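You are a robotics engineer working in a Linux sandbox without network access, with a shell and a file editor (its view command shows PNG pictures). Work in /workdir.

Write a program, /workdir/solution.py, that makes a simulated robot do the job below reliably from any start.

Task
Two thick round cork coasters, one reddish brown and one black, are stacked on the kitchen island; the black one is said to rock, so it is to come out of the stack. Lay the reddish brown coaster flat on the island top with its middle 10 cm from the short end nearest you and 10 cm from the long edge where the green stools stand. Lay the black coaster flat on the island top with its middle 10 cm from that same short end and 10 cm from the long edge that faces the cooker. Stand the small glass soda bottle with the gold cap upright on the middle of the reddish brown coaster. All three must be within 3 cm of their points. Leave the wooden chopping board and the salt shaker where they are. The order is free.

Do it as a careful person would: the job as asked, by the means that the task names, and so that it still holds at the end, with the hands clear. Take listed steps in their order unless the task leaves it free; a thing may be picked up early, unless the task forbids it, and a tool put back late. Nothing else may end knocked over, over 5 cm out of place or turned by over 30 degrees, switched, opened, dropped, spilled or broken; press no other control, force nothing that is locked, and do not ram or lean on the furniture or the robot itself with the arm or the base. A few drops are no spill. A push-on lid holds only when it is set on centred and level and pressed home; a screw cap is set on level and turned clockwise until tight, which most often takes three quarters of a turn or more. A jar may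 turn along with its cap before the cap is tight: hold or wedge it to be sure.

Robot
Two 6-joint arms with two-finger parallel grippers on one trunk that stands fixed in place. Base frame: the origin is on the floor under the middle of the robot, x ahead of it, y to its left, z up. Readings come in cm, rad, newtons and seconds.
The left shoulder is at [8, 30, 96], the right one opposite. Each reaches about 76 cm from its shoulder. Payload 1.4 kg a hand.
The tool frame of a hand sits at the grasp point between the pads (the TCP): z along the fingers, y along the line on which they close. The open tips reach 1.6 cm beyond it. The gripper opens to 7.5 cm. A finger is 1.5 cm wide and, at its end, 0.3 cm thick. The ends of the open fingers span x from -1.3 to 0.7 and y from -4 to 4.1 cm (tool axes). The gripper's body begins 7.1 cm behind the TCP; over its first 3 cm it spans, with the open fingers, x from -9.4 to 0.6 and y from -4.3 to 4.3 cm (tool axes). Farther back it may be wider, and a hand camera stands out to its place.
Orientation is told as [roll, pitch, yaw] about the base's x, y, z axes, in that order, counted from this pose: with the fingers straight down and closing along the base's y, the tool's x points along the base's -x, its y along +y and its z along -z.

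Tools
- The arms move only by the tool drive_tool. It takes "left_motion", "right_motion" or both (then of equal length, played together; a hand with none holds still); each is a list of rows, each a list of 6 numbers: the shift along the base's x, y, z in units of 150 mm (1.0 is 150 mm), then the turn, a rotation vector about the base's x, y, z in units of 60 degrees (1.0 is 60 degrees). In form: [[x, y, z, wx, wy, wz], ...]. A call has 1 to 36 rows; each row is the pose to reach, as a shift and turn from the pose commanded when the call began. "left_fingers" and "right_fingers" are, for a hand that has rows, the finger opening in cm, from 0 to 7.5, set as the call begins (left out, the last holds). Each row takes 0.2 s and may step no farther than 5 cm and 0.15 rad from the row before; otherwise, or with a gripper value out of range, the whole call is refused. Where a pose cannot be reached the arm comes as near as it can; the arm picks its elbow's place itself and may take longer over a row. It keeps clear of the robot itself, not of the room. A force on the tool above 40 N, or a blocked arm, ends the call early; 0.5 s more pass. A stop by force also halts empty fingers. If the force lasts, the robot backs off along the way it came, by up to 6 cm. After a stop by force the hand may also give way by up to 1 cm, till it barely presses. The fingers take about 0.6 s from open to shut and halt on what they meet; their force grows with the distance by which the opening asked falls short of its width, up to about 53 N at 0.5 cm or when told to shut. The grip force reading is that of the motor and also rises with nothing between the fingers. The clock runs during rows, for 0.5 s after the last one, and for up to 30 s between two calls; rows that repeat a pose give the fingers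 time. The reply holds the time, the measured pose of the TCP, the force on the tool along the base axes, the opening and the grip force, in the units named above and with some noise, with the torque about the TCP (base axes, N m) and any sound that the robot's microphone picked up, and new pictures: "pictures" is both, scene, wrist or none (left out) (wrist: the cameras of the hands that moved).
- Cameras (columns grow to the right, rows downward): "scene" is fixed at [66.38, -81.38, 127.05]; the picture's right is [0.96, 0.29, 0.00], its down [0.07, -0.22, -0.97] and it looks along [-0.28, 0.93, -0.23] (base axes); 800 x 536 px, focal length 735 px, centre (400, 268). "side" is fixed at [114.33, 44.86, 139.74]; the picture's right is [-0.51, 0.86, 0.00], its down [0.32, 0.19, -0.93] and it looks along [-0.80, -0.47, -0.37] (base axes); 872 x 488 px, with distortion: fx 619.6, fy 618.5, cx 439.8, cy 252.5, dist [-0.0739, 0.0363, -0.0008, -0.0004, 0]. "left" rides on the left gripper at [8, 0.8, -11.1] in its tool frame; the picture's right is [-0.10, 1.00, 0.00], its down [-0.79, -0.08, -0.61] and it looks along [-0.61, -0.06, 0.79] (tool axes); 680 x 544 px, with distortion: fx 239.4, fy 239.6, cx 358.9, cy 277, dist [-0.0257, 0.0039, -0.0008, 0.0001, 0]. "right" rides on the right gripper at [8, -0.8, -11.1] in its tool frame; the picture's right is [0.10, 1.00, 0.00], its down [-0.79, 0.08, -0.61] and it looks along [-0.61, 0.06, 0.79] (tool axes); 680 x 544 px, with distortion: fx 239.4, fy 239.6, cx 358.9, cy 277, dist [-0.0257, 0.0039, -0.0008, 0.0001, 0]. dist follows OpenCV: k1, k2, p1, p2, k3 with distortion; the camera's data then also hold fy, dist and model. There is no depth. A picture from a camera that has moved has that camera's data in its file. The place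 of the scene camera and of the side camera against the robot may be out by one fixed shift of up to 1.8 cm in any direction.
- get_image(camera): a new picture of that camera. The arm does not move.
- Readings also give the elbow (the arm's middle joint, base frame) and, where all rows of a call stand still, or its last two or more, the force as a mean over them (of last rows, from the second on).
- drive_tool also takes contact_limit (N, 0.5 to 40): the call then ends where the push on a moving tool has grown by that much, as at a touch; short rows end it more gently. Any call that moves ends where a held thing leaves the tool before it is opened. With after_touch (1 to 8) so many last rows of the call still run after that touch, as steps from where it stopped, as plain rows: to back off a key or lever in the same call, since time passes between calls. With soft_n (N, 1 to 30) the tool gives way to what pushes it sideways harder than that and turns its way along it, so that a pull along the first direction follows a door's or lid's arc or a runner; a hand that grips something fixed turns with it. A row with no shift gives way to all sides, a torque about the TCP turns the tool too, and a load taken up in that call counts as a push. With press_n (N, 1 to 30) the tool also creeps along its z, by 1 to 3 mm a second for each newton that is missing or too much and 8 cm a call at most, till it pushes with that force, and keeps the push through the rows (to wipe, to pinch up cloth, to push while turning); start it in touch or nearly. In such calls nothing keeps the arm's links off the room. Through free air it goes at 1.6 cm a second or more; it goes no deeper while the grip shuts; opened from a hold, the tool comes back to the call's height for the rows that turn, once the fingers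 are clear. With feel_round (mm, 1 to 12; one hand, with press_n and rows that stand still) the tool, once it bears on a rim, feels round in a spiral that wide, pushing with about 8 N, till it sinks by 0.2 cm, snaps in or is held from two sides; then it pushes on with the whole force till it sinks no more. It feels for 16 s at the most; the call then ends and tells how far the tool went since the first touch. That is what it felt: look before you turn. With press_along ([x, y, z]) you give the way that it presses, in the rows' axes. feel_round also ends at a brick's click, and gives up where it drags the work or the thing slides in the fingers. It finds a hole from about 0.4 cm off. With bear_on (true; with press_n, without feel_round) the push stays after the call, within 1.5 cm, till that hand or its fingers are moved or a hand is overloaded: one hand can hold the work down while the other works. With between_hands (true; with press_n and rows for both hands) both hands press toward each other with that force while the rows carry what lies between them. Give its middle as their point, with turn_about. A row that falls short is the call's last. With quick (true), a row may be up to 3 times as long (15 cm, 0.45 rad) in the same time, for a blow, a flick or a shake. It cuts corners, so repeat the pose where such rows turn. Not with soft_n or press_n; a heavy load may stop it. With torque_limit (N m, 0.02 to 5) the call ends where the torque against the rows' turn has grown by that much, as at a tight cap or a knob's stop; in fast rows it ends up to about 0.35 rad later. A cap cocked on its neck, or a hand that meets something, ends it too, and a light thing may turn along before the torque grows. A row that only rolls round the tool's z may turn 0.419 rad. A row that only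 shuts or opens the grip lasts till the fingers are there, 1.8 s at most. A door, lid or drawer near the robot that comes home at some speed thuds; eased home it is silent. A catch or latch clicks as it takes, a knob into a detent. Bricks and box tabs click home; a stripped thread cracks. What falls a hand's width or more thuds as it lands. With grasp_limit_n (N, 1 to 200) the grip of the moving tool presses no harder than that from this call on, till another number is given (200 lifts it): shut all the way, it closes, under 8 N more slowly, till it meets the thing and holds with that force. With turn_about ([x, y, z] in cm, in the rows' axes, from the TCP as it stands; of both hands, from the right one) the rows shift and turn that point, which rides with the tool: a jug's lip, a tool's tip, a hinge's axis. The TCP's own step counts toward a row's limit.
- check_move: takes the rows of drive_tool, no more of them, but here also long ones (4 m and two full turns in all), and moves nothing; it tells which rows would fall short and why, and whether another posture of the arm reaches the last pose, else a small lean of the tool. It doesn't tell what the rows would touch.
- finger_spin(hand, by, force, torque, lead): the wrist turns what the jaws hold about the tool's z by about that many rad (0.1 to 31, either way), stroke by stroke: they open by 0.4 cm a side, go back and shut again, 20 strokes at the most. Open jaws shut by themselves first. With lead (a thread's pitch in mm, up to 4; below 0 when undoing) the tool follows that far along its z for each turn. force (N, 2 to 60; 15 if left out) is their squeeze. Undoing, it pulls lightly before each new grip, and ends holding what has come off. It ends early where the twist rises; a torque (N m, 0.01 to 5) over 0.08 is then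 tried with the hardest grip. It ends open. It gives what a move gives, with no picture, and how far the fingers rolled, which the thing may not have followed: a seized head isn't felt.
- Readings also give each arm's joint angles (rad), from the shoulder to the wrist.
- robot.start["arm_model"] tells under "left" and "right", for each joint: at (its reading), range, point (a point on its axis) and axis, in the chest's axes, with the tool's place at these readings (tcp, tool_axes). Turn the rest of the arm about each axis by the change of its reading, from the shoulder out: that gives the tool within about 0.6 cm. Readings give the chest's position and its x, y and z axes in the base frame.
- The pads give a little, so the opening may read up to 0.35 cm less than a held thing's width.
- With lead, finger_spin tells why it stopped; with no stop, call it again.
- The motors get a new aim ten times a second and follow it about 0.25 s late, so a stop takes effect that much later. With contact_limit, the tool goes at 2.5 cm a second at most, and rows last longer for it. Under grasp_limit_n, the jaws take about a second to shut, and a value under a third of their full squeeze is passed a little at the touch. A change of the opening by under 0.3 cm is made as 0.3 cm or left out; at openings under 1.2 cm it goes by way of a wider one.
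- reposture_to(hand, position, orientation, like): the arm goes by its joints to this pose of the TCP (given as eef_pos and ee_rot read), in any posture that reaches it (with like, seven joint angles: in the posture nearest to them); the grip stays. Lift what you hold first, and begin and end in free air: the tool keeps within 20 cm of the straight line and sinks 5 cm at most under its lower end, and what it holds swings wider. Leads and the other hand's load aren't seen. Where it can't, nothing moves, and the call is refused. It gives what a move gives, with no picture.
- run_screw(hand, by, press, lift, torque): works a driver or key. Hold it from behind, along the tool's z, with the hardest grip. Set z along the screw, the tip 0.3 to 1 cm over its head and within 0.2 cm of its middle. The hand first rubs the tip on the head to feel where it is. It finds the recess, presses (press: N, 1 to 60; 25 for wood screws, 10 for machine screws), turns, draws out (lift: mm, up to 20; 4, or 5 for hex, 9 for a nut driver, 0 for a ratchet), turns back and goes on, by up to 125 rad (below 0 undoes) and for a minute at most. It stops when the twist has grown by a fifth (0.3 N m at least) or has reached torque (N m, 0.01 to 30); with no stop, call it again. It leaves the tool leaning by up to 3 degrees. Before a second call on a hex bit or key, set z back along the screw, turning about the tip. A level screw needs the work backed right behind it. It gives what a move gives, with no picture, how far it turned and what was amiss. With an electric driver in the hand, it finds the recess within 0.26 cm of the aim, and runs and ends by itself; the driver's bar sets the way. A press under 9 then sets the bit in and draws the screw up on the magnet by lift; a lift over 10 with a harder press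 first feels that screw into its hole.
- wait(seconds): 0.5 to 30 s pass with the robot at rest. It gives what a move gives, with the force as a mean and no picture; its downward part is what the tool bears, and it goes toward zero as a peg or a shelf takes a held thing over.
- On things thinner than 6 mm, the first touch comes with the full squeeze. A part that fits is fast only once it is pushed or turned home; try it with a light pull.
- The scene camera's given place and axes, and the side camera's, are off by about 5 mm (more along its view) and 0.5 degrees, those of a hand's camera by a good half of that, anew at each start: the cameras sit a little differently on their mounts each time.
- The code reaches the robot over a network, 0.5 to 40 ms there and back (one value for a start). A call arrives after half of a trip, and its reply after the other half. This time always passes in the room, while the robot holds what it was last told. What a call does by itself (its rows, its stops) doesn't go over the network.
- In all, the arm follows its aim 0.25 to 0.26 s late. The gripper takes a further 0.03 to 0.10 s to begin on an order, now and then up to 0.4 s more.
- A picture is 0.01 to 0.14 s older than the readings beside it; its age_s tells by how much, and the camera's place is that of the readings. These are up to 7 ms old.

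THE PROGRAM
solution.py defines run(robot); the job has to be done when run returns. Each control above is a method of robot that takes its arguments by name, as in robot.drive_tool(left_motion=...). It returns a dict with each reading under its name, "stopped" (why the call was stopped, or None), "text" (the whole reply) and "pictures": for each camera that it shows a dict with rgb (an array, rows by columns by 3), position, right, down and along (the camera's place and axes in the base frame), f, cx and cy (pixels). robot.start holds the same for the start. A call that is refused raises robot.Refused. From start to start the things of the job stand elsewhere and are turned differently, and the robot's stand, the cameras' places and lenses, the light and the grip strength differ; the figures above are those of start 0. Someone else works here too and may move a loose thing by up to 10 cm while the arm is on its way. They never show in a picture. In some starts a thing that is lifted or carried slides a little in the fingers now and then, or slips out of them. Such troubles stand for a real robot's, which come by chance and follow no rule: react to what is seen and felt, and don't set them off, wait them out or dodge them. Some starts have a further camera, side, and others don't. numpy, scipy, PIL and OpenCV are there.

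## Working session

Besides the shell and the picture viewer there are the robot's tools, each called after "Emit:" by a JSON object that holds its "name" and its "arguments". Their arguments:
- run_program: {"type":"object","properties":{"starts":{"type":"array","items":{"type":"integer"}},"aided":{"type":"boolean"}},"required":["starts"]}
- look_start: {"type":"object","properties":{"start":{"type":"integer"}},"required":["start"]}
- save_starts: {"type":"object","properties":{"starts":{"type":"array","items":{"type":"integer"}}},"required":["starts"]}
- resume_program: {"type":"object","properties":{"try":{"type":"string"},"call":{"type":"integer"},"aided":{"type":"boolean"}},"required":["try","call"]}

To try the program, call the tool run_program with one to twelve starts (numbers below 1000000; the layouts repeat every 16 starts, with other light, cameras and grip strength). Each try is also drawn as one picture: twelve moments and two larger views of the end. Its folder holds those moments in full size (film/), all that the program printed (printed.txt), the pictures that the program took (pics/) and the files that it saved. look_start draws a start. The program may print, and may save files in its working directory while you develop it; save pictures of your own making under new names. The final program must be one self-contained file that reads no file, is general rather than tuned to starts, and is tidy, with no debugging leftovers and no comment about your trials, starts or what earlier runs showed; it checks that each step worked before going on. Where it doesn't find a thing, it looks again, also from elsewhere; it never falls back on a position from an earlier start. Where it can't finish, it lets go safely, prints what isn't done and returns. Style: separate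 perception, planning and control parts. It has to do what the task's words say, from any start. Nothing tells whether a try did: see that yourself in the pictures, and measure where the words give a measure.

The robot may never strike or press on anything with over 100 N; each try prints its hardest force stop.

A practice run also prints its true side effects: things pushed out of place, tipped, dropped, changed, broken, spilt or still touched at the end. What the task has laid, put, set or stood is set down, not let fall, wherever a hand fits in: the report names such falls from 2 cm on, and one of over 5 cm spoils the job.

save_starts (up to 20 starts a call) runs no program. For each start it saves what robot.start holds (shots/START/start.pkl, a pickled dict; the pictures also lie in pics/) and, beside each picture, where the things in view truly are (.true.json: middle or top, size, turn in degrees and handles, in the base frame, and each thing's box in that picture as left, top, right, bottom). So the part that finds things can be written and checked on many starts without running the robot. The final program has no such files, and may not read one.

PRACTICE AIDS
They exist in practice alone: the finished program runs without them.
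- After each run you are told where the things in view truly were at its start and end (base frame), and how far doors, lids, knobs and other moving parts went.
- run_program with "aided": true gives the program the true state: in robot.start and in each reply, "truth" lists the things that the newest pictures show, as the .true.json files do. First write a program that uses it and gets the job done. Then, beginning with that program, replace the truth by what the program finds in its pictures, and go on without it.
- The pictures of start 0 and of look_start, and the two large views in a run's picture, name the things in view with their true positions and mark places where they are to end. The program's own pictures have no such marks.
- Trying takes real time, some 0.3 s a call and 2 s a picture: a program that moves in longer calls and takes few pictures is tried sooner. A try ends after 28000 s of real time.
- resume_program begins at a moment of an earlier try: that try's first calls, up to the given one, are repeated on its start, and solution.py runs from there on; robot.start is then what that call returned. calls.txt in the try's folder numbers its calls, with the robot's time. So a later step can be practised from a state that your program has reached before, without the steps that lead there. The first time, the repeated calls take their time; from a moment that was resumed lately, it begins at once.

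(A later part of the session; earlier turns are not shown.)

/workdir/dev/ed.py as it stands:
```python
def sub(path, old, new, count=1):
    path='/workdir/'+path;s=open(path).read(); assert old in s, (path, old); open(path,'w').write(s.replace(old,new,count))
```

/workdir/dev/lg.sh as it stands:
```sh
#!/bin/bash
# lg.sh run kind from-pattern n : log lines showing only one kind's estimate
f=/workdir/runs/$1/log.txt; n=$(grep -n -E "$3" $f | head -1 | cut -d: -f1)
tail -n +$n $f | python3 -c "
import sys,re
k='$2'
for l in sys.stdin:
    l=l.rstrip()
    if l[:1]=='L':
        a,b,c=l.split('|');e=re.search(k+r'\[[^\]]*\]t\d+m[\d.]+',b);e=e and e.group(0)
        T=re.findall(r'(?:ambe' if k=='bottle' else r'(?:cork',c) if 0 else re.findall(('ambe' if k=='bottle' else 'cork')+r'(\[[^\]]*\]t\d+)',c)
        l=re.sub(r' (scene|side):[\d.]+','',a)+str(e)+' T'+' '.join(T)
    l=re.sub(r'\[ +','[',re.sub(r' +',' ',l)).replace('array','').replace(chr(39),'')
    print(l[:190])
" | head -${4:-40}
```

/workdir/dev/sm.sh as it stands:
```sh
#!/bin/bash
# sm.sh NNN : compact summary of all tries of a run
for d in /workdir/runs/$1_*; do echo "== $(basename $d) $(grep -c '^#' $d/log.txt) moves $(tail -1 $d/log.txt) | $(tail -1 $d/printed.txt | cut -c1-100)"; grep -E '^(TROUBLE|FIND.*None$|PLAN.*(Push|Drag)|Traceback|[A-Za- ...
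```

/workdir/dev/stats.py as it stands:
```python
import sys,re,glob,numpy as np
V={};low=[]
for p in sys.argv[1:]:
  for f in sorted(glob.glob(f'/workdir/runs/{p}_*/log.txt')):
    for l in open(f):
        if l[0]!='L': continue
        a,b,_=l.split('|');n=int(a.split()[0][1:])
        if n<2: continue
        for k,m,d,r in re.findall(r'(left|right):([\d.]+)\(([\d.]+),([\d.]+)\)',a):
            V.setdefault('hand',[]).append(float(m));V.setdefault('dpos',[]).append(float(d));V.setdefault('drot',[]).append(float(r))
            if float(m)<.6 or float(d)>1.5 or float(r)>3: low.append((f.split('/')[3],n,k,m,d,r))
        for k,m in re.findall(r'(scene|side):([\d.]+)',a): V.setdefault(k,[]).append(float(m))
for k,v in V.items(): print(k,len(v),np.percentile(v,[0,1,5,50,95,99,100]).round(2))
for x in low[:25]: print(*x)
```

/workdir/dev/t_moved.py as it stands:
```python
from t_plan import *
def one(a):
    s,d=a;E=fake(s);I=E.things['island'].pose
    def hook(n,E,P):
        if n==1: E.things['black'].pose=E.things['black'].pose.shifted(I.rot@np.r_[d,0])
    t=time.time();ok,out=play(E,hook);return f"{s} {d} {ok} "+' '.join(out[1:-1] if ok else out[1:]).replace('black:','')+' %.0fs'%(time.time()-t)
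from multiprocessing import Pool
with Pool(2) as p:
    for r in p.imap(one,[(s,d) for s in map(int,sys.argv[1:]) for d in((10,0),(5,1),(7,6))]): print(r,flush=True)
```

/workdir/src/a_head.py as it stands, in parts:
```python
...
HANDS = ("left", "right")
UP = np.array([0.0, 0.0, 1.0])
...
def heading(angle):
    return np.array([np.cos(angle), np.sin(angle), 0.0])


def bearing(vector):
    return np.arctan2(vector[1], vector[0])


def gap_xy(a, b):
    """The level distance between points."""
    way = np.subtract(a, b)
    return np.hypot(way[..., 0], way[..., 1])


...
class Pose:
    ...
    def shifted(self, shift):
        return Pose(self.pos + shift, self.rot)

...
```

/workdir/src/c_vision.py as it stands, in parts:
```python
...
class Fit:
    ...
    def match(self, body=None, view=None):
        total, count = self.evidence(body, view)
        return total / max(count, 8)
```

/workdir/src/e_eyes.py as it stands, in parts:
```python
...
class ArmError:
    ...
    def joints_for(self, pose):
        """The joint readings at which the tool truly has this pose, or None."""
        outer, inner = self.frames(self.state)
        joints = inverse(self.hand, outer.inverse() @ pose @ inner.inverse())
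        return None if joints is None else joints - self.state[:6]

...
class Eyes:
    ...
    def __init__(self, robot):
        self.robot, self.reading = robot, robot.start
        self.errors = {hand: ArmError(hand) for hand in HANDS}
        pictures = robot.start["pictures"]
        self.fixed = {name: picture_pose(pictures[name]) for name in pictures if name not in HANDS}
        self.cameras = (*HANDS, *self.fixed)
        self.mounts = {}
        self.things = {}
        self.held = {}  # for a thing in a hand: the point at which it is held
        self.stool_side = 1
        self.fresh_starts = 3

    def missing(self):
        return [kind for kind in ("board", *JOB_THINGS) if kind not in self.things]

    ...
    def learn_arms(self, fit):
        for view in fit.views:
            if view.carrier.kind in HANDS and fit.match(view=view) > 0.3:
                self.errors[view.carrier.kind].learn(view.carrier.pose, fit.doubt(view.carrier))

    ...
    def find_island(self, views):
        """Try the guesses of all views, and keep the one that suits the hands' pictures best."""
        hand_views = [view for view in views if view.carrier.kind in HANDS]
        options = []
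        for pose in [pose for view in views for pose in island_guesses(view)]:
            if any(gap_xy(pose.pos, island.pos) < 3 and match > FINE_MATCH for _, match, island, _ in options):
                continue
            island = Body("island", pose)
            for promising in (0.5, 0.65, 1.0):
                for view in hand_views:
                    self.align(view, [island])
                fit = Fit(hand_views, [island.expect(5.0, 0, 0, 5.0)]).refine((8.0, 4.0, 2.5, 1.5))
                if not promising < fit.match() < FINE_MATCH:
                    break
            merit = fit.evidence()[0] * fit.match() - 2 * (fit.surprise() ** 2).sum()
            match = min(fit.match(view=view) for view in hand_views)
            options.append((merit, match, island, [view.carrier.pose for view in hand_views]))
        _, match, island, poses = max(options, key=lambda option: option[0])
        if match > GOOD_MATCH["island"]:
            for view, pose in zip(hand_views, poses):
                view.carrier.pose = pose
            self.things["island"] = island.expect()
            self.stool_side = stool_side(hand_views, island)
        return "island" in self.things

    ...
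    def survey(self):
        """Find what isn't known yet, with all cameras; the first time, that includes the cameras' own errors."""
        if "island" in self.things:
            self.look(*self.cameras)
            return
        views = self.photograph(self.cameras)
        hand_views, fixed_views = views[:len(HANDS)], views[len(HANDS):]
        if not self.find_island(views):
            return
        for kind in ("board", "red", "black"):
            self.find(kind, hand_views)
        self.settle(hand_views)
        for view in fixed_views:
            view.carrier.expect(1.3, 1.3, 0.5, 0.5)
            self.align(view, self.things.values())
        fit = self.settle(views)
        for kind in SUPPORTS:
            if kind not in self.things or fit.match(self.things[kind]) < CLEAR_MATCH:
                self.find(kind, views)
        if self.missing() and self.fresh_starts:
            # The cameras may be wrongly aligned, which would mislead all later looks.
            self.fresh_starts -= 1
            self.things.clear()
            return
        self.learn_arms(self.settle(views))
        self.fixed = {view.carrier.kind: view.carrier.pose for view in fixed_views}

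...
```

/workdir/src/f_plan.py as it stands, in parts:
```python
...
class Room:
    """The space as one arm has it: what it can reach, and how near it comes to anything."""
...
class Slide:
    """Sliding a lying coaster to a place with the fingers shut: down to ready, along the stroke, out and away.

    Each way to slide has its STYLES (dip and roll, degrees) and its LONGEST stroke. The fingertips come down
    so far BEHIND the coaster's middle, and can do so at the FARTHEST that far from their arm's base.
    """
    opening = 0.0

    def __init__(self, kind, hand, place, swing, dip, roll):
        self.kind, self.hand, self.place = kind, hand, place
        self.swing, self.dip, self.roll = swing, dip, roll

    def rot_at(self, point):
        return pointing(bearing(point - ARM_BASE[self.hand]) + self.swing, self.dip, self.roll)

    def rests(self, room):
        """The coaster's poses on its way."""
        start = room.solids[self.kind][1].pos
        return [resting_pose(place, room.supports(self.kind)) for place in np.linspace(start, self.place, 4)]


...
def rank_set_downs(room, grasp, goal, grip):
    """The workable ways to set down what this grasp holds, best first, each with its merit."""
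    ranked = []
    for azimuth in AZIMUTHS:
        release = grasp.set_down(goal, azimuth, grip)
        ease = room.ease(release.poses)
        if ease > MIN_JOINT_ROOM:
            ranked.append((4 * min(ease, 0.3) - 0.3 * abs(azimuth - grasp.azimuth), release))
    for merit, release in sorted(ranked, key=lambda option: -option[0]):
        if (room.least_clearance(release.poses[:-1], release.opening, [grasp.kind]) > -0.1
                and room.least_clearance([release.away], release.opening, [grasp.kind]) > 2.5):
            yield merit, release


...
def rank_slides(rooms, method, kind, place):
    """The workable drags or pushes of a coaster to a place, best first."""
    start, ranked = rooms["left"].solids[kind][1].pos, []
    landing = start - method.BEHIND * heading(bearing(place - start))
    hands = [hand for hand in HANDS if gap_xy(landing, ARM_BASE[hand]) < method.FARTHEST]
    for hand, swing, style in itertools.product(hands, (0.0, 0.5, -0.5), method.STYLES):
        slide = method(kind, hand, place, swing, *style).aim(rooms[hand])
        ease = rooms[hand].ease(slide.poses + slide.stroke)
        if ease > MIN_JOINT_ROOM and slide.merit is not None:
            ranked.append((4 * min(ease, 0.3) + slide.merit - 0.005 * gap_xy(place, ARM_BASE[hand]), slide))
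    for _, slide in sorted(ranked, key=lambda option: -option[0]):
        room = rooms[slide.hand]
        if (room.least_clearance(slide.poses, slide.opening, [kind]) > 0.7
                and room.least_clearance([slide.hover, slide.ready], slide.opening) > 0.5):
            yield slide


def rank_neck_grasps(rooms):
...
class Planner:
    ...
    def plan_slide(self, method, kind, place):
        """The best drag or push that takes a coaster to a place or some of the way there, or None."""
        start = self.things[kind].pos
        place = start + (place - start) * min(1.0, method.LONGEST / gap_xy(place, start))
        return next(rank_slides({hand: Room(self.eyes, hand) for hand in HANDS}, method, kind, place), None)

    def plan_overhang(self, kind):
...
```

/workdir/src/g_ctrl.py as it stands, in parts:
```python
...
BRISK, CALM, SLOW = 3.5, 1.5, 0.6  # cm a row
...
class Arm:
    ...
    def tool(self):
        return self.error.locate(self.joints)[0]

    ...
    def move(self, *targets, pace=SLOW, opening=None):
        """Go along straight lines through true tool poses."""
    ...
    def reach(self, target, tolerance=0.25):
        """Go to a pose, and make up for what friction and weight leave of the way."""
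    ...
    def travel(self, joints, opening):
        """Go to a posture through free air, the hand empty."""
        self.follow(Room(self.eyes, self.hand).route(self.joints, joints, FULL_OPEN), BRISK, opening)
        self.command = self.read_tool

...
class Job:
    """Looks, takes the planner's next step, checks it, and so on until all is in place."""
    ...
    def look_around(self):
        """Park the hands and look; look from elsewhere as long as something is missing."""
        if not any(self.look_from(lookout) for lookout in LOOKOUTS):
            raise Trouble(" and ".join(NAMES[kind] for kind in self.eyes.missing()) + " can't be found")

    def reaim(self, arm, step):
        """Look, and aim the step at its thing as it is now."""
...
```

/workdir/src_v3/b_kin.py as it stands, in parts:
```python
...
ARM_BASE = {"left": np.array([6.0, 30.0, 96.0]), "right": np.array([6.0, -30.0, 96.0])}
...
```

```bash
cd /workdir && dev/sm.sh 019 | grep -v '^==' | cut -c1-170; dev/lg.sh 019_start1053 bottle 'PLAN bottle' 32 | cut -c1-140; python3 dev/stats.py 019 | head -5; for r in $(grep -l 'left the tool' runs/*/log.txt); do echo $r; grep -B3 -m1 'TROUBLE.*left the tool' $r | cut -c1-110; done
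```

```text
TROUBLE the black coaster is no longer where it was
PLAN black Push goal [ 48.3 -25.6  90. ] {'hand': 'left', 'place': array([69.1, -7.4, 90. ]), 'swing': 0.0, 'dip': 30.0, 'roll': -90.0} 1s
TROUBLE the left arm stopped: stopped in row 3 (left hand): the held thing left the tool; the commanded pose is now the measured one
TROUBLE the bottle has slid in the fingers
PLAN bottle NeckGrasp goal [37.4 8.9 92.4] {hand: left, azimuth: -25.0, dip: 10.0} 1s
#106 150 l travel<pick_up n8 p[41.3 36.5 106.7] dip11 e[-0. -0. -0.]1.0 f[4. 1. 2.] w7.49
L18 left:0.38(0.2,0.3) bottle[51.3 32.1 90. ]t0m0.70 T
#110 154 l move<pick_up n6 p[45.6 34.8 104.3] dip9 e[-0.2 0.2 0.5]1.1 f[-1. 0. 3.] w7.49
L19 left:0.35(0.2,0.4) bottle[51.3 32.1 90. ]t0m0.65 T
#114 158 l move<reach<pick_up n11 p[49.4 32.7 103.1] dip11 e[-0.2 -0.1 -0.7]1.0 f[-4. -1. -0.] w7.49
#115 160 l move<reach<pick_up n3 p[49.8 32.8 104. ] dip10 e[0.1 -0. 0.2]0.4 f[-3. -2. -1.] w7.49
#116 160 l move<reach<pick_up n2 p[49.8 32.8 104. ] dip10 e[0.1 -0. 0.2]0.1 f[-1. -1. 0.] w7.49
#117 162 l move<reach<pick_up n5 p[51. 32.2 103.5] dip10 e[-0.3 0.1 -0.3]0.5 f[-4. -0. -1.] w7.49
#118 163 l move<reach<pick_up n2 p[51.3 32.1 103.8] dip10 e[-0. -0. -0.1]0.4 f[-4. -1. -0.] w7.49
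#119 165 l set_fingers<pick_up n4 p[51.3 32.1 103.8] dip10 e[0. -0. -0.]0.1 f[-2. -0. -0.] w2.9
#120 166 l move<pick_up n6 p[50.7 32.3 103.9] dip12 e[0.2 -0. -1.7]2.2 f[2. -1. -4.] w2.9
#121 168 l move<rise<pick_up n5 p[50.2 32.3 104.1] dip12 e[-0.3 -0.1 -1.5]3.3 f[2. -0. -6.] w2.9
#122 170 l move<rise<pick_up n5 p[50.5 32.3 105.3] dip11 e[-0.1 -0.1 -0.3]1.1 f[1. -0. -5.] w2.9
L20 left:0.37(0.3,0.3) bottle[50.3 32.1 91.3]t1m0.69 T
GRIP bottle h13.8 r0.2 low 1.2 F 54.6
#126 173 l move<rise<deliver n3 p[50.8 32.5 108. ] dip8 e[0.4 0.1 2.2]4.5 f[1. -1. -3.] w0.0 stopped in row 3 (left hand): the held thing le
TROUBLE the left arm stopped: stopped in row 3 (left hand): the held thing left the tool; the commanded pose is now the measured one
FIND bottle [51.8 32.4 90.2] -> [50.9 32.5 90. ]
L21 left:0.29(0.1,0.2) right:0.89(0.1,0.2) bottle[50.9 32.3 90. ]t0m0.61 T
#132 179 l relax<withdraw<recover n8 p[50.8 32.4 107.8] dip8 e[0. 0. 0.1]0.2 f[0. -0. -1.] w0.0
#133 181 l move<withdraw<recover n7 p[51. 32.5 114.5] dip8 e[0.2 0. -0.6]0.5 f[-0. -1. -2.] w0.0
#134 182 l move<rise<withdraw n3 p[50.8 32.5 115.2] dip8 e[0. 0. 0.]0.2 f[1. 0. 0.] w0.0
#135 185 l travel<look_from<look_around n8 p[31.7 30.2 121.7] dip42 e[0.1 -0. 0.4]0.6 f[-0. 1. -1.] w7.46
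L22 left:0.66(0.2,0.5) right:0.89(0.0,0.0) bottle[50.9 32.2 90. ]t0m0.71 T
PLAN bottle NeckGrasp goal [37.4 8.9 92.4] {hand: left, azimuth: -25.0, dip: 10.0} 1s
#141 192 l travel<pick_up n8 p[40.8 36.8 107.1] dip10 e[-0.1 0. 0.3]0.6 f[2. 1. 1.] w7.46
L23 left:0.40(0.2,0.2) bottle[50.9 32.4 90. ]t0m0.69 T
#145 196 l move<pick_up n6 p[45.3 35. 104.1] dip9 e[-0.2 0. 0.3]1.0 f[-0. 1. 2.] w7.46
L24 left:0.35(0.3,0.3) bottle[50.9 32.4 90. ]t0m0.64 T
#149 201 l move<reach<pick_up n12 p[49.1 33.1 103.3] dip10 e[-0.2 -0. -0.4]0.7 f[-3. 1. 0.] w7.46
#150 202 l move<reach<pick_up n3 p[49.3 33.1 103.8] dip10 e[0. -0. 0.]0.1 f[-2. -1. -0.] w7.46
hand 359 [0.29 0.36 0.43 0.78 0.89 0.91 0.92]
dpos 359 [0.   0.   0.1  0.2  0.9  1.34 1.6 ]
drot 359 [0.   0.   0.1  0.3  3.2  4.58 5.1 ]
scene 293 [0.69 0.73 0.75 0.89 0.93 0.94 0.95]
side 66 [0.54 0.54 0.54 0.83 0.89 0.89 0.89]
runs/010_start48/log.txt
#157 208 l move<reach<pick_up n4 p[ 72.3  14.6 105.2] dip10 e[ 0.  -0.  -0.3]0.7 f[ 3. -0. -3.] w2.91 
L22 left:0.59(0.3,0.4) scene:0.77 | red[49.  19.2 90. ]t0m0.91 black[ 48.8 -31.1  90. ]t0m0.39 bottle[72.3 13.
#161 212 l move<deliver n11 p[ 65.5  15.8 110.2] dip6 e[ 5.1 -1.3  2.2]6.2 f[ 1. -0.  0.] w0.0 stopped in row 
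TROUBLE the left arm stopped: stopped in row 6 (left hand): the held thing left the tool; the commanded pose i
runs/015_start83/log.txt
L20 left:0.48(0.2,0.7) scene:0.85 | red[52.8 19.5 90. ]t0m0.89 black[ 53.4 -30.7  90. ]t0m0.62 bottle[64.8 17.
GRIP bottle h14.8 r0.1 low 0.3 F 57.2
#120 166 l move<rise<deliver n9 p[ 65.7  17.7 110.5] dip8 e[ 0.3 -0.   1.6]4.8 f[0. 0. 1.] w0.0 stopped in row
TROUBLE the left arm stopped: stopped in row 7 (left hand): the held thing left the tool; the commanded pose i
runs/016_start89/log.txt
#124 173 l move<rise<pick_up n5 p[ 75.6  31.4 103.9] dip13 e[-0.2 -0.  -1.6]2.7 f[ 3.  0. -3.] w2.91 
#125 175 l move<rise<pick_up n5 p[ 75.6  31.3 104.1] dip13 e[-0.3 -0.  -1.5]2.7 f[ 5. -0. -4.] w2.91 
#126 176 l move<rise<pick_up n5 p[ 76.2  31.3 110.1] dip3 e[ 0.5 -0.1  4.5]7.0 f[ 1.  1. -1.] w0.0 stopped in 
TROUBLE the left arm stopped: stopped in row 5 (left hand): the held thing left the tool; the commanded pose i
runs/019_start1053/log.txt
L20 left:0.37(0.3,0.3) scene:0.90 | red[37.4  8.9 90. ]t0m0.97 black[ 72.9 -26.3  90. ]t0m0.65 bottle[50.3 32.
GRIP bottle h13.8 r0.2 low 1.2 F 54.6
#126 173 l move<rise<deliver n3 p[ 50.8  32.5 108. ] dip8 e[0.4 0.1 2.2]4.5 f[ 1. -1. -3.] w0.0 stopped in row
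TROUBLE the left arm stopped: stopped in row 3 (left hand): the held thing left the tool; the commanded pose i
```

```bash
cd /workdir/dev && python3 lk.py 019_start1053 19,22 left
```

```text
(no output)
```

View /tmp/lk.png

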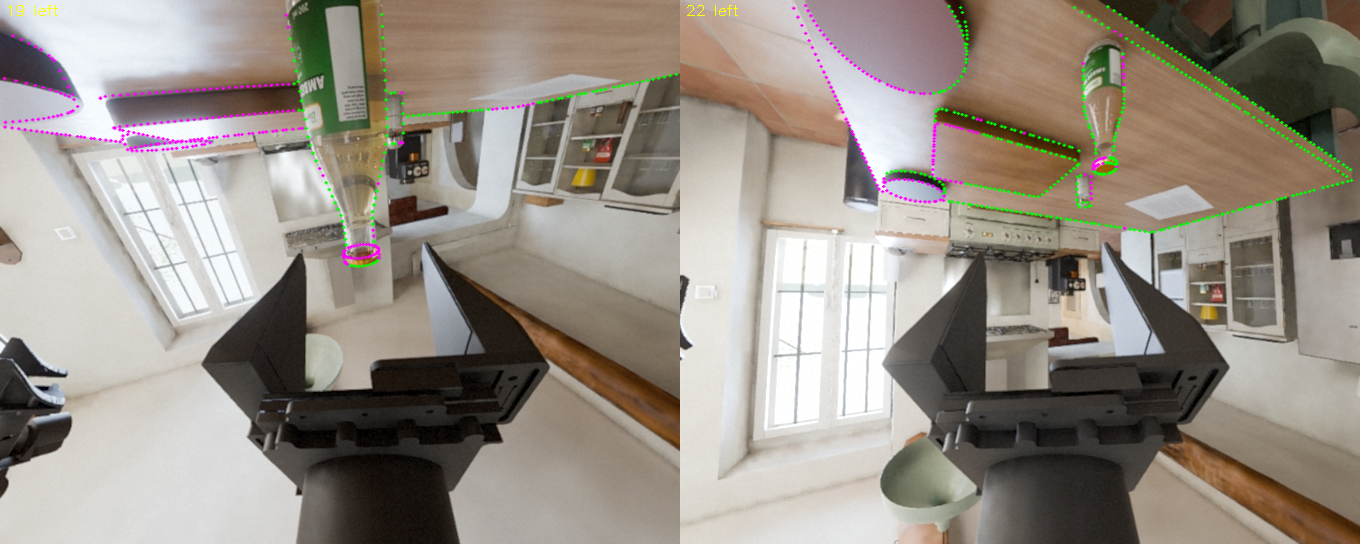

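```bash
cd /workdir/dev && python3 - <<'E'
from ed import sub
sub('src/e_eyes.py','''        self.fresh_starts = 3
''','''        self.spare_surveys = 3
''')
sub('src/e_eyes.py','''        if self.missing() and self.fresh_starts:
            # The cameras may be wrongly aligned, which would mislead all later looks.
            self.fresh_starts -= 1
''','''        if self.missing() and self.spare_surveys:
            # The cameras may be wrongly aligned, which would mislead all later looks.
            self.spare_surveys -= 1
''')
sub('src/e_eyes.py','''fit.match(view=view) > 0.3:''','''fit.match(view=view) > 0.25:''')
E
cat build.sh; tail -30 wrap.py | cut -c1-200
```

```text
#!/bin/bash
# build.sh [dev [extra.py]] : concatenates src into solution.py
cd /workdir
if [ "$1" = dev ]; then cat src/[a-y]_*.py $2 dev/wrap.py > solution.py; else cat src/[a-y]_*.py > solution.py; fi
python3 -m py_compile solution.py && rm -rf __pycache__ && wc -l solution.py
    return f
Eyes.polish=_pol
_ti=Trouble.__init__
def _tr(s,*a): _ti(s,*a);_say('TROUBLE',*a)
Trouble.__init__=_tr
_ji=Job.__init__
def _j(s,r): _ji(s,r);_ST['job']=s
Job.__init__=_j
_al=Arm.look
def _look(s,*a):
    _al(s,*a)
    if s.load:
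        g=s.grip.inverse().pos;b=s.eyes.things[s.load]
        _say('GRIP',s.load,'h%.1f r%.1f'%(g[2],np.hypot(*g[:2])),'low %.1f'%(b.pose.at(LOAD_POINTS[s.load])[:,2].min()-90),'F',s.eyes.reading[s.hand+'_grip_force'])
Arm.look=_look
_pt=Planner.next_step
def _ns(s):
    t=_tm.time();g=_pt(s);_say('PLAN',g.kind,type(g).__name__,'goal',s.goal(g.kind),{k:(round(float(np.degrees(v) if k=='azimuth' else v),1) if np.isscalar(v) and not isinstance(v,str) else v) for k,v
Planner.next_step=_ns
_fd=Eyes.find
def _find(s,kind,views):
    old=s.things.get(kind);old=old and old.pos;_fd(s,kind,views)
    if old is not None or kind not in s.things: _say('FIND',kind,old,'->',s.things[kind].pos if kind in s.things else None)
Eyes.find=_find
_run=run
def run(robot):
    _ST['robot']=_Robot(robot);t=_tm.time()
    try: _run(_ST['robot'])
    except Exception: _say(_tb.format_exc());print('CRASH',_tb.format_exc()[-300:])
    finally: _say('real %.0f'%(_tm.time()-t));_pk.dump(_LOG,open('log.pkl','wb'))
```

```bash
cd /workdir/dev && cat > x_topple.py <<'E'

_begin=Job.begin
def _topple(self):
    _begin(self);self.look_around()
    arm=self.arms['left'];g=rank_neck_grasps({h:Room(self.eyes,h) for h in HANDS})[0][1];arm=self.arms[g.hand]
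    arm.travel(arm.error.joints_for(g.hover),g.opening);self.reaim(arm,g);arm.move(g.hover,g.ready,pace=CALM);arm.reach(g.hold)
    arm.move(g.hold.shifted([0,-13,0]),pace=CALM);arm.move(arm.tool.shifted(6*UP))
Job.begin=_topple
E
./build.sh dev dev/x_topple.py; grep -n -B1 -A2 'PLAN bottle' ../runs/019_start1099/log.txt | cut -c1-100; grep '^#' ../runs/019_start1099/log.txt | grep look_from | cut -c1-50
```

```text
1995 solution.py
77-L17 left:0.77(0.2,0.2) right:0.89(0.1,0.6) scene:0.87 side:0.54 | red[48.1 23.7 90. ]t0m0.88 blac
78:PLAN bottle NeckGrasp goal [48.1 23.7 92.4] {'hand': 'left', 'azimuth': -40.0, 'dip': 10.0} 1s
79-#106 149 l travel<pick_up n11 p[ 56.5  32.7 107.5] dip10 e[-0.2 -0.2  0.7]1.2 f[ 0. -1.  2.] w7.5
80-L18 left:0.62(0.3,0.4) scene:0.87 | red[48.1 23.6 90. ]t0m0.86 black[ 48.5 -26.1  90. ]t0m0.65 bo
#3 6 l travel<look_from<begin n7 p[ 33.4  25.3 116
#4 7 r travel<look_from<begin n7 p[ 33.3 -25.2 116
#10 29 l travel<look_from<look_around n4 p[ 32.1  
#11 30 r travel<look_from<look_around n4 p[ 32.9 -
#56 87 l travel<look_from<look_around n11 p[ 32.4 
#100 142 r travel<look_from<look_around n11 p[ 33.
#140 193 l travel<look_from<look_around n7 p[ 32. 
```

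Emit:
{"name": "resume_program", "arguments": {"try": "019_start1099", "call": 100}}

```text
start 1099: the program ran to its end; ended at 364 s after 196 calls; force stops 0; side effects: mixer bottle tipped; picture: runs/020_start1099/film.png
truly, at the start (base frame, cm): cork trivet middle [44.9, -0.7, 96.4], turned -180.0 degrees; island top top [101.0, -0.5, 90.0], turned 0.0 degrees; cork trivet middle [45.9, -2.4, 94.0], turned -180.0 degrees; amber soda bottle middle [65.3, 26.0, 98.2], turned -147.0 degrees; right stool seat middle [65.9, 25.8, 74.7], slid to 13.5 (shut 0.0, open 14.0); chopping board middle [56.4, -0.7, 91.4], turned -180.0 degrees
truly, at the end (base frame, cm): cork trivet middle [48.2, 24.0, 91.2], turned 180.0 degrees; island top top [101.0, -0.5, 90.0], turned 0.0 degrees; cork trivet middle [48.5, -25.6, 91.2], turned 159.0 degrees; amber soda bottle middle [62.9, 16.0, 93.5], turned 173.0 degrees; chopping board middle [56.4, -0.7, 91.4], turned 180.0 degrees
truly, parts that move: right stool seat slides from 0 (shut) to 140 (open) mm: 135 at the start, 135 to 135 on the way, 135 at the end
the bottle can't be found
the bottle can't be found
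the bottle can't be found
the bottle can't be found
Not in place: the bottle
```

View /workdir/runs/020_start1099/film/11_364s.png

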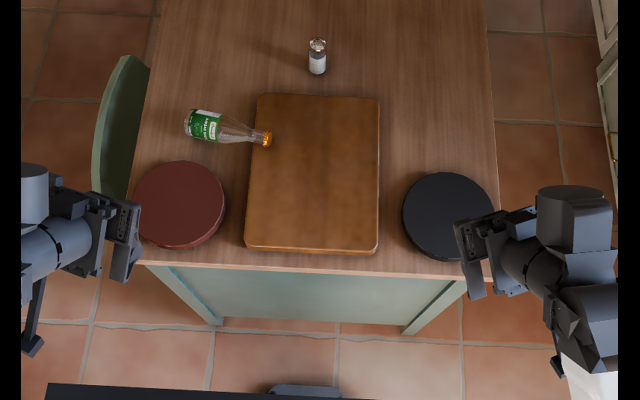

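```bash
cd /workdir && ls runs/020_start1099/film | tail -2; grep -v '^#' runs/020_start1099/log.txt | cut -c1-110 | sed -n '6,14p'; tail -1 runs/020_start1099/log.txt
```

```text
10_349s.png
11_364s.png
FIND bottle [65.4 25.6 90. ] -> None
L5 left:0.82(0.2,0.5) right:0.91(0.1,0.2) scene:0.87 side:0.50 | red[48.5 23.5 90. ]t0m0.89 black[ 48.8 -26.2 
FIND bottle None -> None
L6 left:0.85(0.1,0.2) right:0.93(0.1,0.1) scene:0.87 side:0.52 | red[48.5 23.5 90. ]t0m0.87 black[ 48.9 -26.2 
FIND bottle None -> None
L7 left:0.86(0.3,0.3) right:0.85(0.2,0.5) scene:0.86 side:0.51 | red[48.5 23.5 90. ]t0m0.78 black[ 48.9 -26.2 
FIND bottle None -> None
L8 left:0.80(0.2,0.4) right:0.83(0.3,0.4) scene:0.87 side:0.51 | red[48.5 23.5 90. ]t0m0.80 black[ 48.9 -26.2 
FIND bottle None -> None
real 559
```

```bash
cd /workdir/dev && export OMP_NUM_THREADS=1 OPENBLAS_NUM_THREADS=1 && python3 - <<'E'
from ed import sub
sub('src/f_plan.py','''    start, ranked = rooms["left"].solids[kind][1].pos, []
    landing = start - method.BEHIND * heading(bearing(place - start))
    hands = [hand for hand in HANDS if gap_xy(landing, ARM_BASE[hand]) < method.FARTHEST]
    for hand, swing, style in itertools.product(hands, (0.0, 0.5, -0.5), method.STYLES):
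''','''    ranked = []
    for hand, swing, style in itertools.product(rooms, (0.0, 0.5, -0.5), method.STYLES):
''')
sub('src/f_plan.py','''        return next(rank_slides({hand: Room(self.eyes, hand) for hand in HANDS}, method, kind, place), None)
''','''        landing = start - method.BEHIND * heading(bearing(place - start))
        rooms = {hand: Room(self.eyes, hand) for hand in HANDS if gap_xy(landing, ARM_BASE[hand]) < method.FARTHEST}
        return next(rank_slides(rooms, method, kind, place), None)
''')
sub('src/f_plan.py','''    Each way to slide has its STYLES (dip and roll, degrees) and its LONGEST stroke. The fingertips come down
    so far BEHIND the coaster's middle, and can do so at the FARTHEST that far from their arm's base.
''','''    Each way to slide sets STYLES (dips and rolls, degrees), LONGEST (its stroke), BEHIND (how far behind the
    coaster's middle the fingertips come down) and FARTHEST (how far from the arm's base they can do that).
''')
sub('src/e_eyes.py','''            for promising in (0.5, 0.65, 1.0):
''','''            for promising in (0.5, 0.65, 1.0):  # another round for a guess that is promising, but not yet fine
''')
E
./build.sh dev; awk 'length>120' ../src/*.py; python3 t_moved.py 13 12 | cut -c1-200
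```

```text
1987 solution.py
13 (10, 0) True Pushld30r-90[71.  4. 93.]>[69. -5.] r1 raz45d17>[ 73. -27.]hi95 r1,1 16s
13 (5, 1) True Pushld36r-90[67.  1. 93.]>[65. -4.] r1 raz35d17>[ 73. -27.]hi95 r1,1 9s
13 (7, 6) True Pushld30r-90[65.  6. 93.]>[61. -0.] r1 raz35d17>[ 73. -27.]hi95 r1,1 19s
12 (10, 0) True Pushld30r-90[73.  3. 93.]>[73. -3.] r4 raz55d17>[ 48. -21.]hi95 r1,1 6s
12 (5, 1) True Pushld36r-90[68.  4. 93.]>[67. -3.] r3 raz70d17>[ 48. -21.]hi95 r1,1 6s
12 (7, 6) True Pushld36r90[70.  9. 93.]>[73. -1.] r1 Pushld30r-90[73. -1. 93.]>[73. -3.] r4 raz55d17>[ 48. -21.]hi95 r1,1 21s
```

Emit:
{"name": "run_program", "arguments": {"starts": [20000,20001,20002,20003,20004,20005,20006,20007,20008,20009,20012,20014]}}

```text
start 20000: the program ran to its end; ended at 214 s after 150 calls; force stops 0; side effects: none; picture: runs/021_start20000/film.png
truly, at the start (base frame, cm): cork trivet middle [46.0, -5.7, 96.4], turned -180.0 degrees; island top top [101.0, -5.5, 90.0], turned 0.0 degrees; cork trivet middle [47.0, -7.4, 94.0], turned -180.0 degrees; amber soda bottle middle [74.5, 13.6, 98.2], turned -2.0 degrees; chopping board middle [57.5, -5.7, 91.4], turned 180.0 degrees; right stool seat middle [65.9, 20.8, 74.7], slid to 13.5 (shut 0.0, open 14.0)
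truly, at the end (base frame, cm): cork trivet middle [48.5, 19.0, 91.2], turned 179.0 degrees; island top top [101.0, -5.5, 90.0], turned 0.0 degrees; cork trivet middle [48.7, -30.8, 91.2], turned 154.0 degrees; amber soda bottle middle [49.1, 19.1, 100.7], turned -2.0 degrees
truly, parts that move: right stool seat slides from 0 (shut) to 140 (open) mm: 135 at the start, 135 to 135 on the way, 135 at the end
All three are in place.

start 20001: the program ran to its end; ended at 213 s after 149 calls; force stops 0; side effects: none; picture: runs/021_start20001/film.png
truly, at the start (base frame, cm): cork trivet middle [57.6, -0.7, 96.4], turned -180.0 degrees; island top top [101.0, -0.5, 90.0], turned 0.0 degrees; cork trivet middle [58.6, -2.4, 94.0], turned -180.0 degrees; amber soda bottle middle [78.1, 28.8, 98.2], turned -12.0 degrees; right stool seat middle [65.9, 25.8, 74.7], slid to 13.5 (shut 0.0, open 14.0)
truly, at the end (base frame, cm): cork trivet middle [48.5, 23.9, 91.2], turned 179.0 degrees; island top top [101.0, -0.5, 90.0], turned 0.0 degrees; cork trivet middle [48.1, -25.6, 91.2], turned 160.0 degrees; amber soda bottle middle [48.9, 24.1, 100.7], turned -12.0 degrees
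truly, parts that move: right stool seat slides from 0 (shut) to 140 (open) mm: 135 at the start, 135 to 135 on the way, 135 at the end
All three are in place.

start 20002: the program ran to its end; ended at 266 s after 190 calls; force stops 0; side effects: none; picture: runs/021_start20002/film.png
truly, at the start (base frame, cm): cork trivet middle [45.2, -5.7, 96.4], turned -180.0 degrees; island top top [101.0, -5.5, 90.0], turned 0.0 degrees; cork trivet middle [46.2, -7.4, 94.0], turned -180.0 degrees; amber soda bottle middle [65.4, 19.7, 98.2], turned 19.0 degrees; chopping board middle [56.7, -5.7, 91.4], turned 180.0 degrees; right stool seat middle [65.9, 20.8, 74.7], slid to 13.5 (shut 0.0, open 14.0)
truly, at the end (base frame, cm): cork trivet middle [48.2, 19.1, 91.2], turned -170.0 degrees; island top top [101.0, -5.5, 90.0], turned 0.0 degrees; cork trivet middle [48.5, -30.6, 91.2], turned 156.0 degrees; amber soda bottle middle [48.3, 18.6, 100.7], turned 20.0 degrees
truly, parts that move: right stool seat slides from 0 (shut) to 140 (open) mm: 135 at the start, 135 to 135 on the way, 135 at the end
the black coaster is no longer where it was
All three are in place.

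start 20003: the program ran to its end; ended at 200 s after 141 calls; force stops 0; side effects: none; picture: runs/021_start20003/film.png
truly, at the start (base frame, cm): cork trivet middle [51.4, -5.7, 96.4], turned -180.0 degrees; island top top [106.0, -5.5, 90.0], turned 0.0 degrees; cork trivet middle [52.4, -7.4, 94.0], turned -180.0 degrees; amber soda bottle middle [66.3, 16.9, 98.2], turned 168.0 degrees; chopping board middle [62.9, -5.7, 91.4], turned 180.0 degrees; right stool seat middle [70.9, 20.8, 74.7], slid to 13.5 (shut 0.0, open 14.0)
truly, at the end (base frame, cm): cork trivet middle [53.7, 19.1, 91.2], turned -176.0 degrees; island top top [106.0, -5.5, 90.0], turned 0.0 degrees; cork trivet middle [53.8, -30.7, 91.2], turned -180.0 degrees; amber soda bottle middle [53.7, 19.4, 100.7], turned 168.0 degrees
truly, parts that move: right stool seat slides from 0 (shut) to 140 (open) mm: 135 at the start, 135 to 135 on the way, 135 at the end
All three are in place.

start 20004: the program ran to its end; ended at 214 s after 154 calls; force stops 0; side effects: none; picture: runs/021_start20004/film.png
truly, at the start (base frame, cm): cork trivet middle [63.8, -0.7, 96.4], turned -180.0 degrees; island top top [101.0, -0.5, 90.0], turned 0.0 degrees; cork trivet middle [64.8, -2.4, 94.0], turned 180.0 degrees; amber soda bottle middle [77.1, 29.9, 98.2], turned -33.0 degrees; right stool seat middle [65.9, 25.8, 74.7], slid to 13.5 (shut 0.0, open 14.0)
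truly, at the end (base frame, cm): cork trivet middle [48.4, 24.1, 91.2], turned -177.0 degrees; island top top [101.0, -0.5, 90.0], turned 0.0 degrees; cork trivet middle [48.6, -25.6, 91.2], turned 169.0 degrees; amber soda bottle middle [49.1, 23.7, 100.7], turned -33.0 degrees
truly, parts that move: right stool seat slides from 0 (shut) to 140 (open) mm: 135 at the start, 135 to 135 on the way, 135 at the end
All three are in place.

start 20005: the program ran to its end; ended at 205 s after 148 calls; force stops 0; side effects: none; picture: runs/021_start20005/film.png
truly, at the start (base frame, cm): cork trivet middle [58.6, -5.7, 96.4], turned -180.0 degrees; island top top [101.0, -5.5, 90.0], turned 0.0 degrees; cork trivet middle [59.6, -7.4, 94.0], turned -180.0 degrees; amber soda bottle middle [74.2, 22.4, 98.2], turned 84.0 degrees; right stool seat middle [65.9, 20.8, 74.7], slid to 13.5 (shut 0.0, open 14.0)
truly, at the end (base frame, cm): cork trivet middle [48.7, 18.5, 91.2], turned 180.0 degrees; island top top [101.0, -5.5, 90.0], turned 0.0 degrees; cork trivet middle [48.4, -30.9, 91.2], turned 163.0 degrees; amber soda bottle middle [48.6, 18.1, 100.7], turned 86.0 degrees
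truly, parts that move: right stool seat slides from 0 (shut) to 140 (open) mm: 135 at the start, 135 to 135 on the way, 135 at the end
All three are in place.

start 20006: the program ran to its end; ended at 203 s after 150 calls; force stops 0; side effects: none; picture: runs/021_start20006/film.png
truly, at the start (base frame, cm): cork trivet middle [49.5, 2.4, 96.4], turned -180.0 degrees; island top top [101.0, -0.5, 90.0], turned 0.0 degrees; cork trivet middle [50.5, 0.7, 94.0], turned -180.0 degrees; amber soda bottle middle [72.9, 25.5, 98.2], turned 47.0 degrees; right stool seat middle [65.9, 25.8, 74.7], slid to 13.5 (shut 0.0, open 14.0); chopping board middle [61.0, 2.4, 91.4], turned 180.0 degrees
truly, at the end (base frame, cm): cork trivet middle [48.3, 24.0, 91.2], turned 179.0 degrees; island top top [101.0, -0.5, 90.0], turned 0.0 degrees; cork trivet middle [48.6, -25.7, 91.2], turned 165.0 degrees; amber soda bottle middle [48.4, 23.6, 100.6], turned 47.0 degrees
truly, parts that move: right stool seat slides from 0 (shut) to 140 (open) mm: 135 at the start, 135 to 135 on the way, 135 at the end
All three are in place.

start 20007: the program ran to its end; ended at 197 s after 141 calls; force stops 0; side effects: none; picture: runs/021_start20007/film.png
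truly, at the start (base frame, cm): cork trivet middle [45.7, 4.3, 96.4], turned -180.0 degrees; island top top [101.0, 4.5, 90.0], turned 0.0 degrees; cork trivet middle [46.7, 2.6, 94.0], turned 180.0 degrees; amber soda bottle middle [69.2, 33.8, 98.2], turned -118.0 degrees; chopping board middle [57.2, 4.3, 91.4], turned 180.0 degrees; right stool seat middle [65.9, 30.8, 74.7], slid to 13.5 (shut 0.0, open 14.0)
truly, at the end (base frame, cm): cork trivet middle [48.4, 29.0, 91.2], turned -171.0 degrees; island top top [101.0, 4.5, 90.0], turned 0.0 degrees; cork trivet middle [48.3, -20.6, 91.2], turned 168.0 degrees; amber soda bottle middle [48.3, 28.7, 100.7], turned -118.0 degrees
truly, parts that move: right stool seat slides from 0 (shut) to 140 (open) mm: 135 at the start, 135 to 135 on the way, 135 at the end
All three are in place.

start 20008: the program ran to its end; ended at 205 s after 153 calls; force stops 0; side effects: none; picture: runs/021_start20008/film.png
truly, at the start (base frame, cm): cork trivet middle [58.3, -0.7, 96.4], turned -180.0 degrees; island top top [96.0, -0.5, 90.0], turned 0.0 degrees; cork trivet middle [59.3, -2.4, 94.0], turned 180.0 degrees; amber soda bottle middle [76.9, 27.2, 98.2], turned 172.0 degrees; right stool seat middle [60.9, 25.8, 74.7], slid to 13.5 (shut 0.0, open 14.0)
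truly, at the end (base frame, cm): cork trivet middle [43.5, 23.8, 91.2], turned -176.0 degrees; island top top [96.0, -0.5, 90.0], turned 0.0 degrees; cork trivet middle [43.4, -25.8, 91.2], turned 169.0 degrees; amber soda bottle middle [43.3, 23.8, 100.7], turned 172.0 degrees
truly, parts that move: right stool seat slides from 0 (shut) to 140 (open) mm: 135 at the start, 135 to 135 on the way, 135 at the end
All three are in place.

start 20009: the program ran to its end; ended at 208 s after 151 calls; force stops 0; side effects: none; picture: runs/021_start20009/film.png
truly, at the start (base frame, cm): cork trivet middle [53.1, 9.3, 96.4], turned -180.0 degrees; cork trivet middle [54.1, 7.6, 94.0], turned 180.0 degrees; amber soda bottle middle [76.6, 31.0, 98.2], turned 60.0 degrees; right stool seat middle [65.9, 35.8, 74.7], slid to 13.5 (shut 0.0, open 14.0); chopping board middle [64.6, 9.3, 91.4], turned 180.0 degrees
truly, at the end (base frame, cm): cork trivet middle [48.7, 33.7, 91.2], turned -171.0 degrees; island top top [101.0, 9.5, 90.0], turned 0.0 degrees; cork trivet middle [48.7, -15.5, 91.2], turned 179.0 degrees; amber soda bottle middle [48.6, 34.2, 100.6], turned 58.0 degrees
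truly, parts that move: right stool seat slides from 0 (shut) to 140 (open) mm: 135 at the start, 135 to 135 on the way, 135 at the end
All three are in place.

start 20012: the program ran to its end; ended at 205 s after 146 calls; force stops 0; side effects: none; picture: runs/021_start20012/film.png
truly, at the start (base frame, cm): cork trivet middle [62.0, 4.3, 96.4], turned -180.0 degrees; island top top [101.0, 4.5, 90.0], turned 0.0 degrees; cork trivet middle [63.0, 2.6, 94.0], turned -180.0 degrees; amber soda bottle middle [68.1, 31.2, 98.2], turned -160.0 degrees; right stool seat middle [65.9, 30.8, 74.7], slid to 13.5 (shut 0.0, open 14.0)
truly, at the end (base frame, cm): cork trivet middle [48.2, 28.8, 91.2], turned 180.0 degrees; island top top [101.0, 4.5, 90.0], turned 0.0 degrees; cork trivet middle [48.7, -20.6, 91.2], turned 180.0 degrees; amber soda bottle middle [47.7, 29.4, 100.7], turned -166.0 degrees
truly, parts that move: right stool seat slides from 0 (shut) to 140 (open) mm: 135 at the start, 135 to 135 on the way, 135 at the end
All three are in place.

start 20014: the program ran to its end; ended at 214 s after 150 calls; force stops 0; side effects: none; picture: runs/021_start20014/film.png
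truly, at the start (base frame, cm): cork trivet middle [56.8, -0.7, 96.4], turned -180.0 degrees; island top top [101.0, -0.5, 90.0], turned 0.0 degrees; cork trivet middle [57.8, -2.4, 94.0], turned -180.0 degrees; amber soda bottle middle [79.7, 25.7, 98.2], turned -109.0 degrees; right stool seat middle [65.9, 25.8, 74.7], slid to 13.5 (shut 0.0, open 14.0)
truly, at the end (base frame, cm): cork trivet middle [47.8, 23.9, 91.2], turned -180.0 degrees; island top top [101.0, -0.5, 90.0], turned 0.0 degrees; cork trivet middle [48.5, -25.8, 91.2], turned 164.0 degrees; amber soda bottle middle [48.5, 23.4, 100.6], turned -109.0 degrees
truly, parts that move: right stool seat slides from 0 (shut) to 140 (open) mm: 135 at the start, 135 to 135 on the way, 135 at the end
All three are in place.
```

```bash
cd /workdir && cat dev/build.sh && dev/build.sh && wc -l solution.py && awk 'length>120' solution.py | head; grep -n -E "open\(|pickle|imwrite|\.save|import |truth|TODO|debug|start [0-9]|trial|earlier run" solution.py
```

```text
#!/bin/bash
# build.sh [dev [extra.py]] : concatenates src into solution.py
cd /workdir
if [ "$1" = dev ]; then cat src/[a-y]_*.py $2 dev/wrap.py > solution.py; else cat src/[a-y]_*.py > solution.py; fi
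python3 -m py_compile solution.py && rm -rf __pycache__ && wc -l solution.py
1915 solution.py
1915 solution.py
10:import functools
11:import itertools
13:import cv2
14:import numpy as np
15:from scipy.optimize import linprog
16:from scipy.spatial.transform import Rotation
585:            trials = random.multivariate_normal(mean, scatter, 700, method="cholesky")
586:            places = np.clip(np.rint(trials @ slopes.T).astype(int) + reach, 0, 2 * reach)
587:            scores = table[rows, places].sum(axis=1) - 0.5 * ((trials + start) ** 2).sum(axis=1)
588:            best = trials[np.argsort(-scores)[:60]]
1456:    def goal_is_open(self, kind):
1477:        return [self.goal(kind)] if self.goal_is_open(kind) else self.spare_places(kind)
1571:        free = [kind for kind in waiting if not self.covered(kind) and self.goal_is_open(kind)]
```

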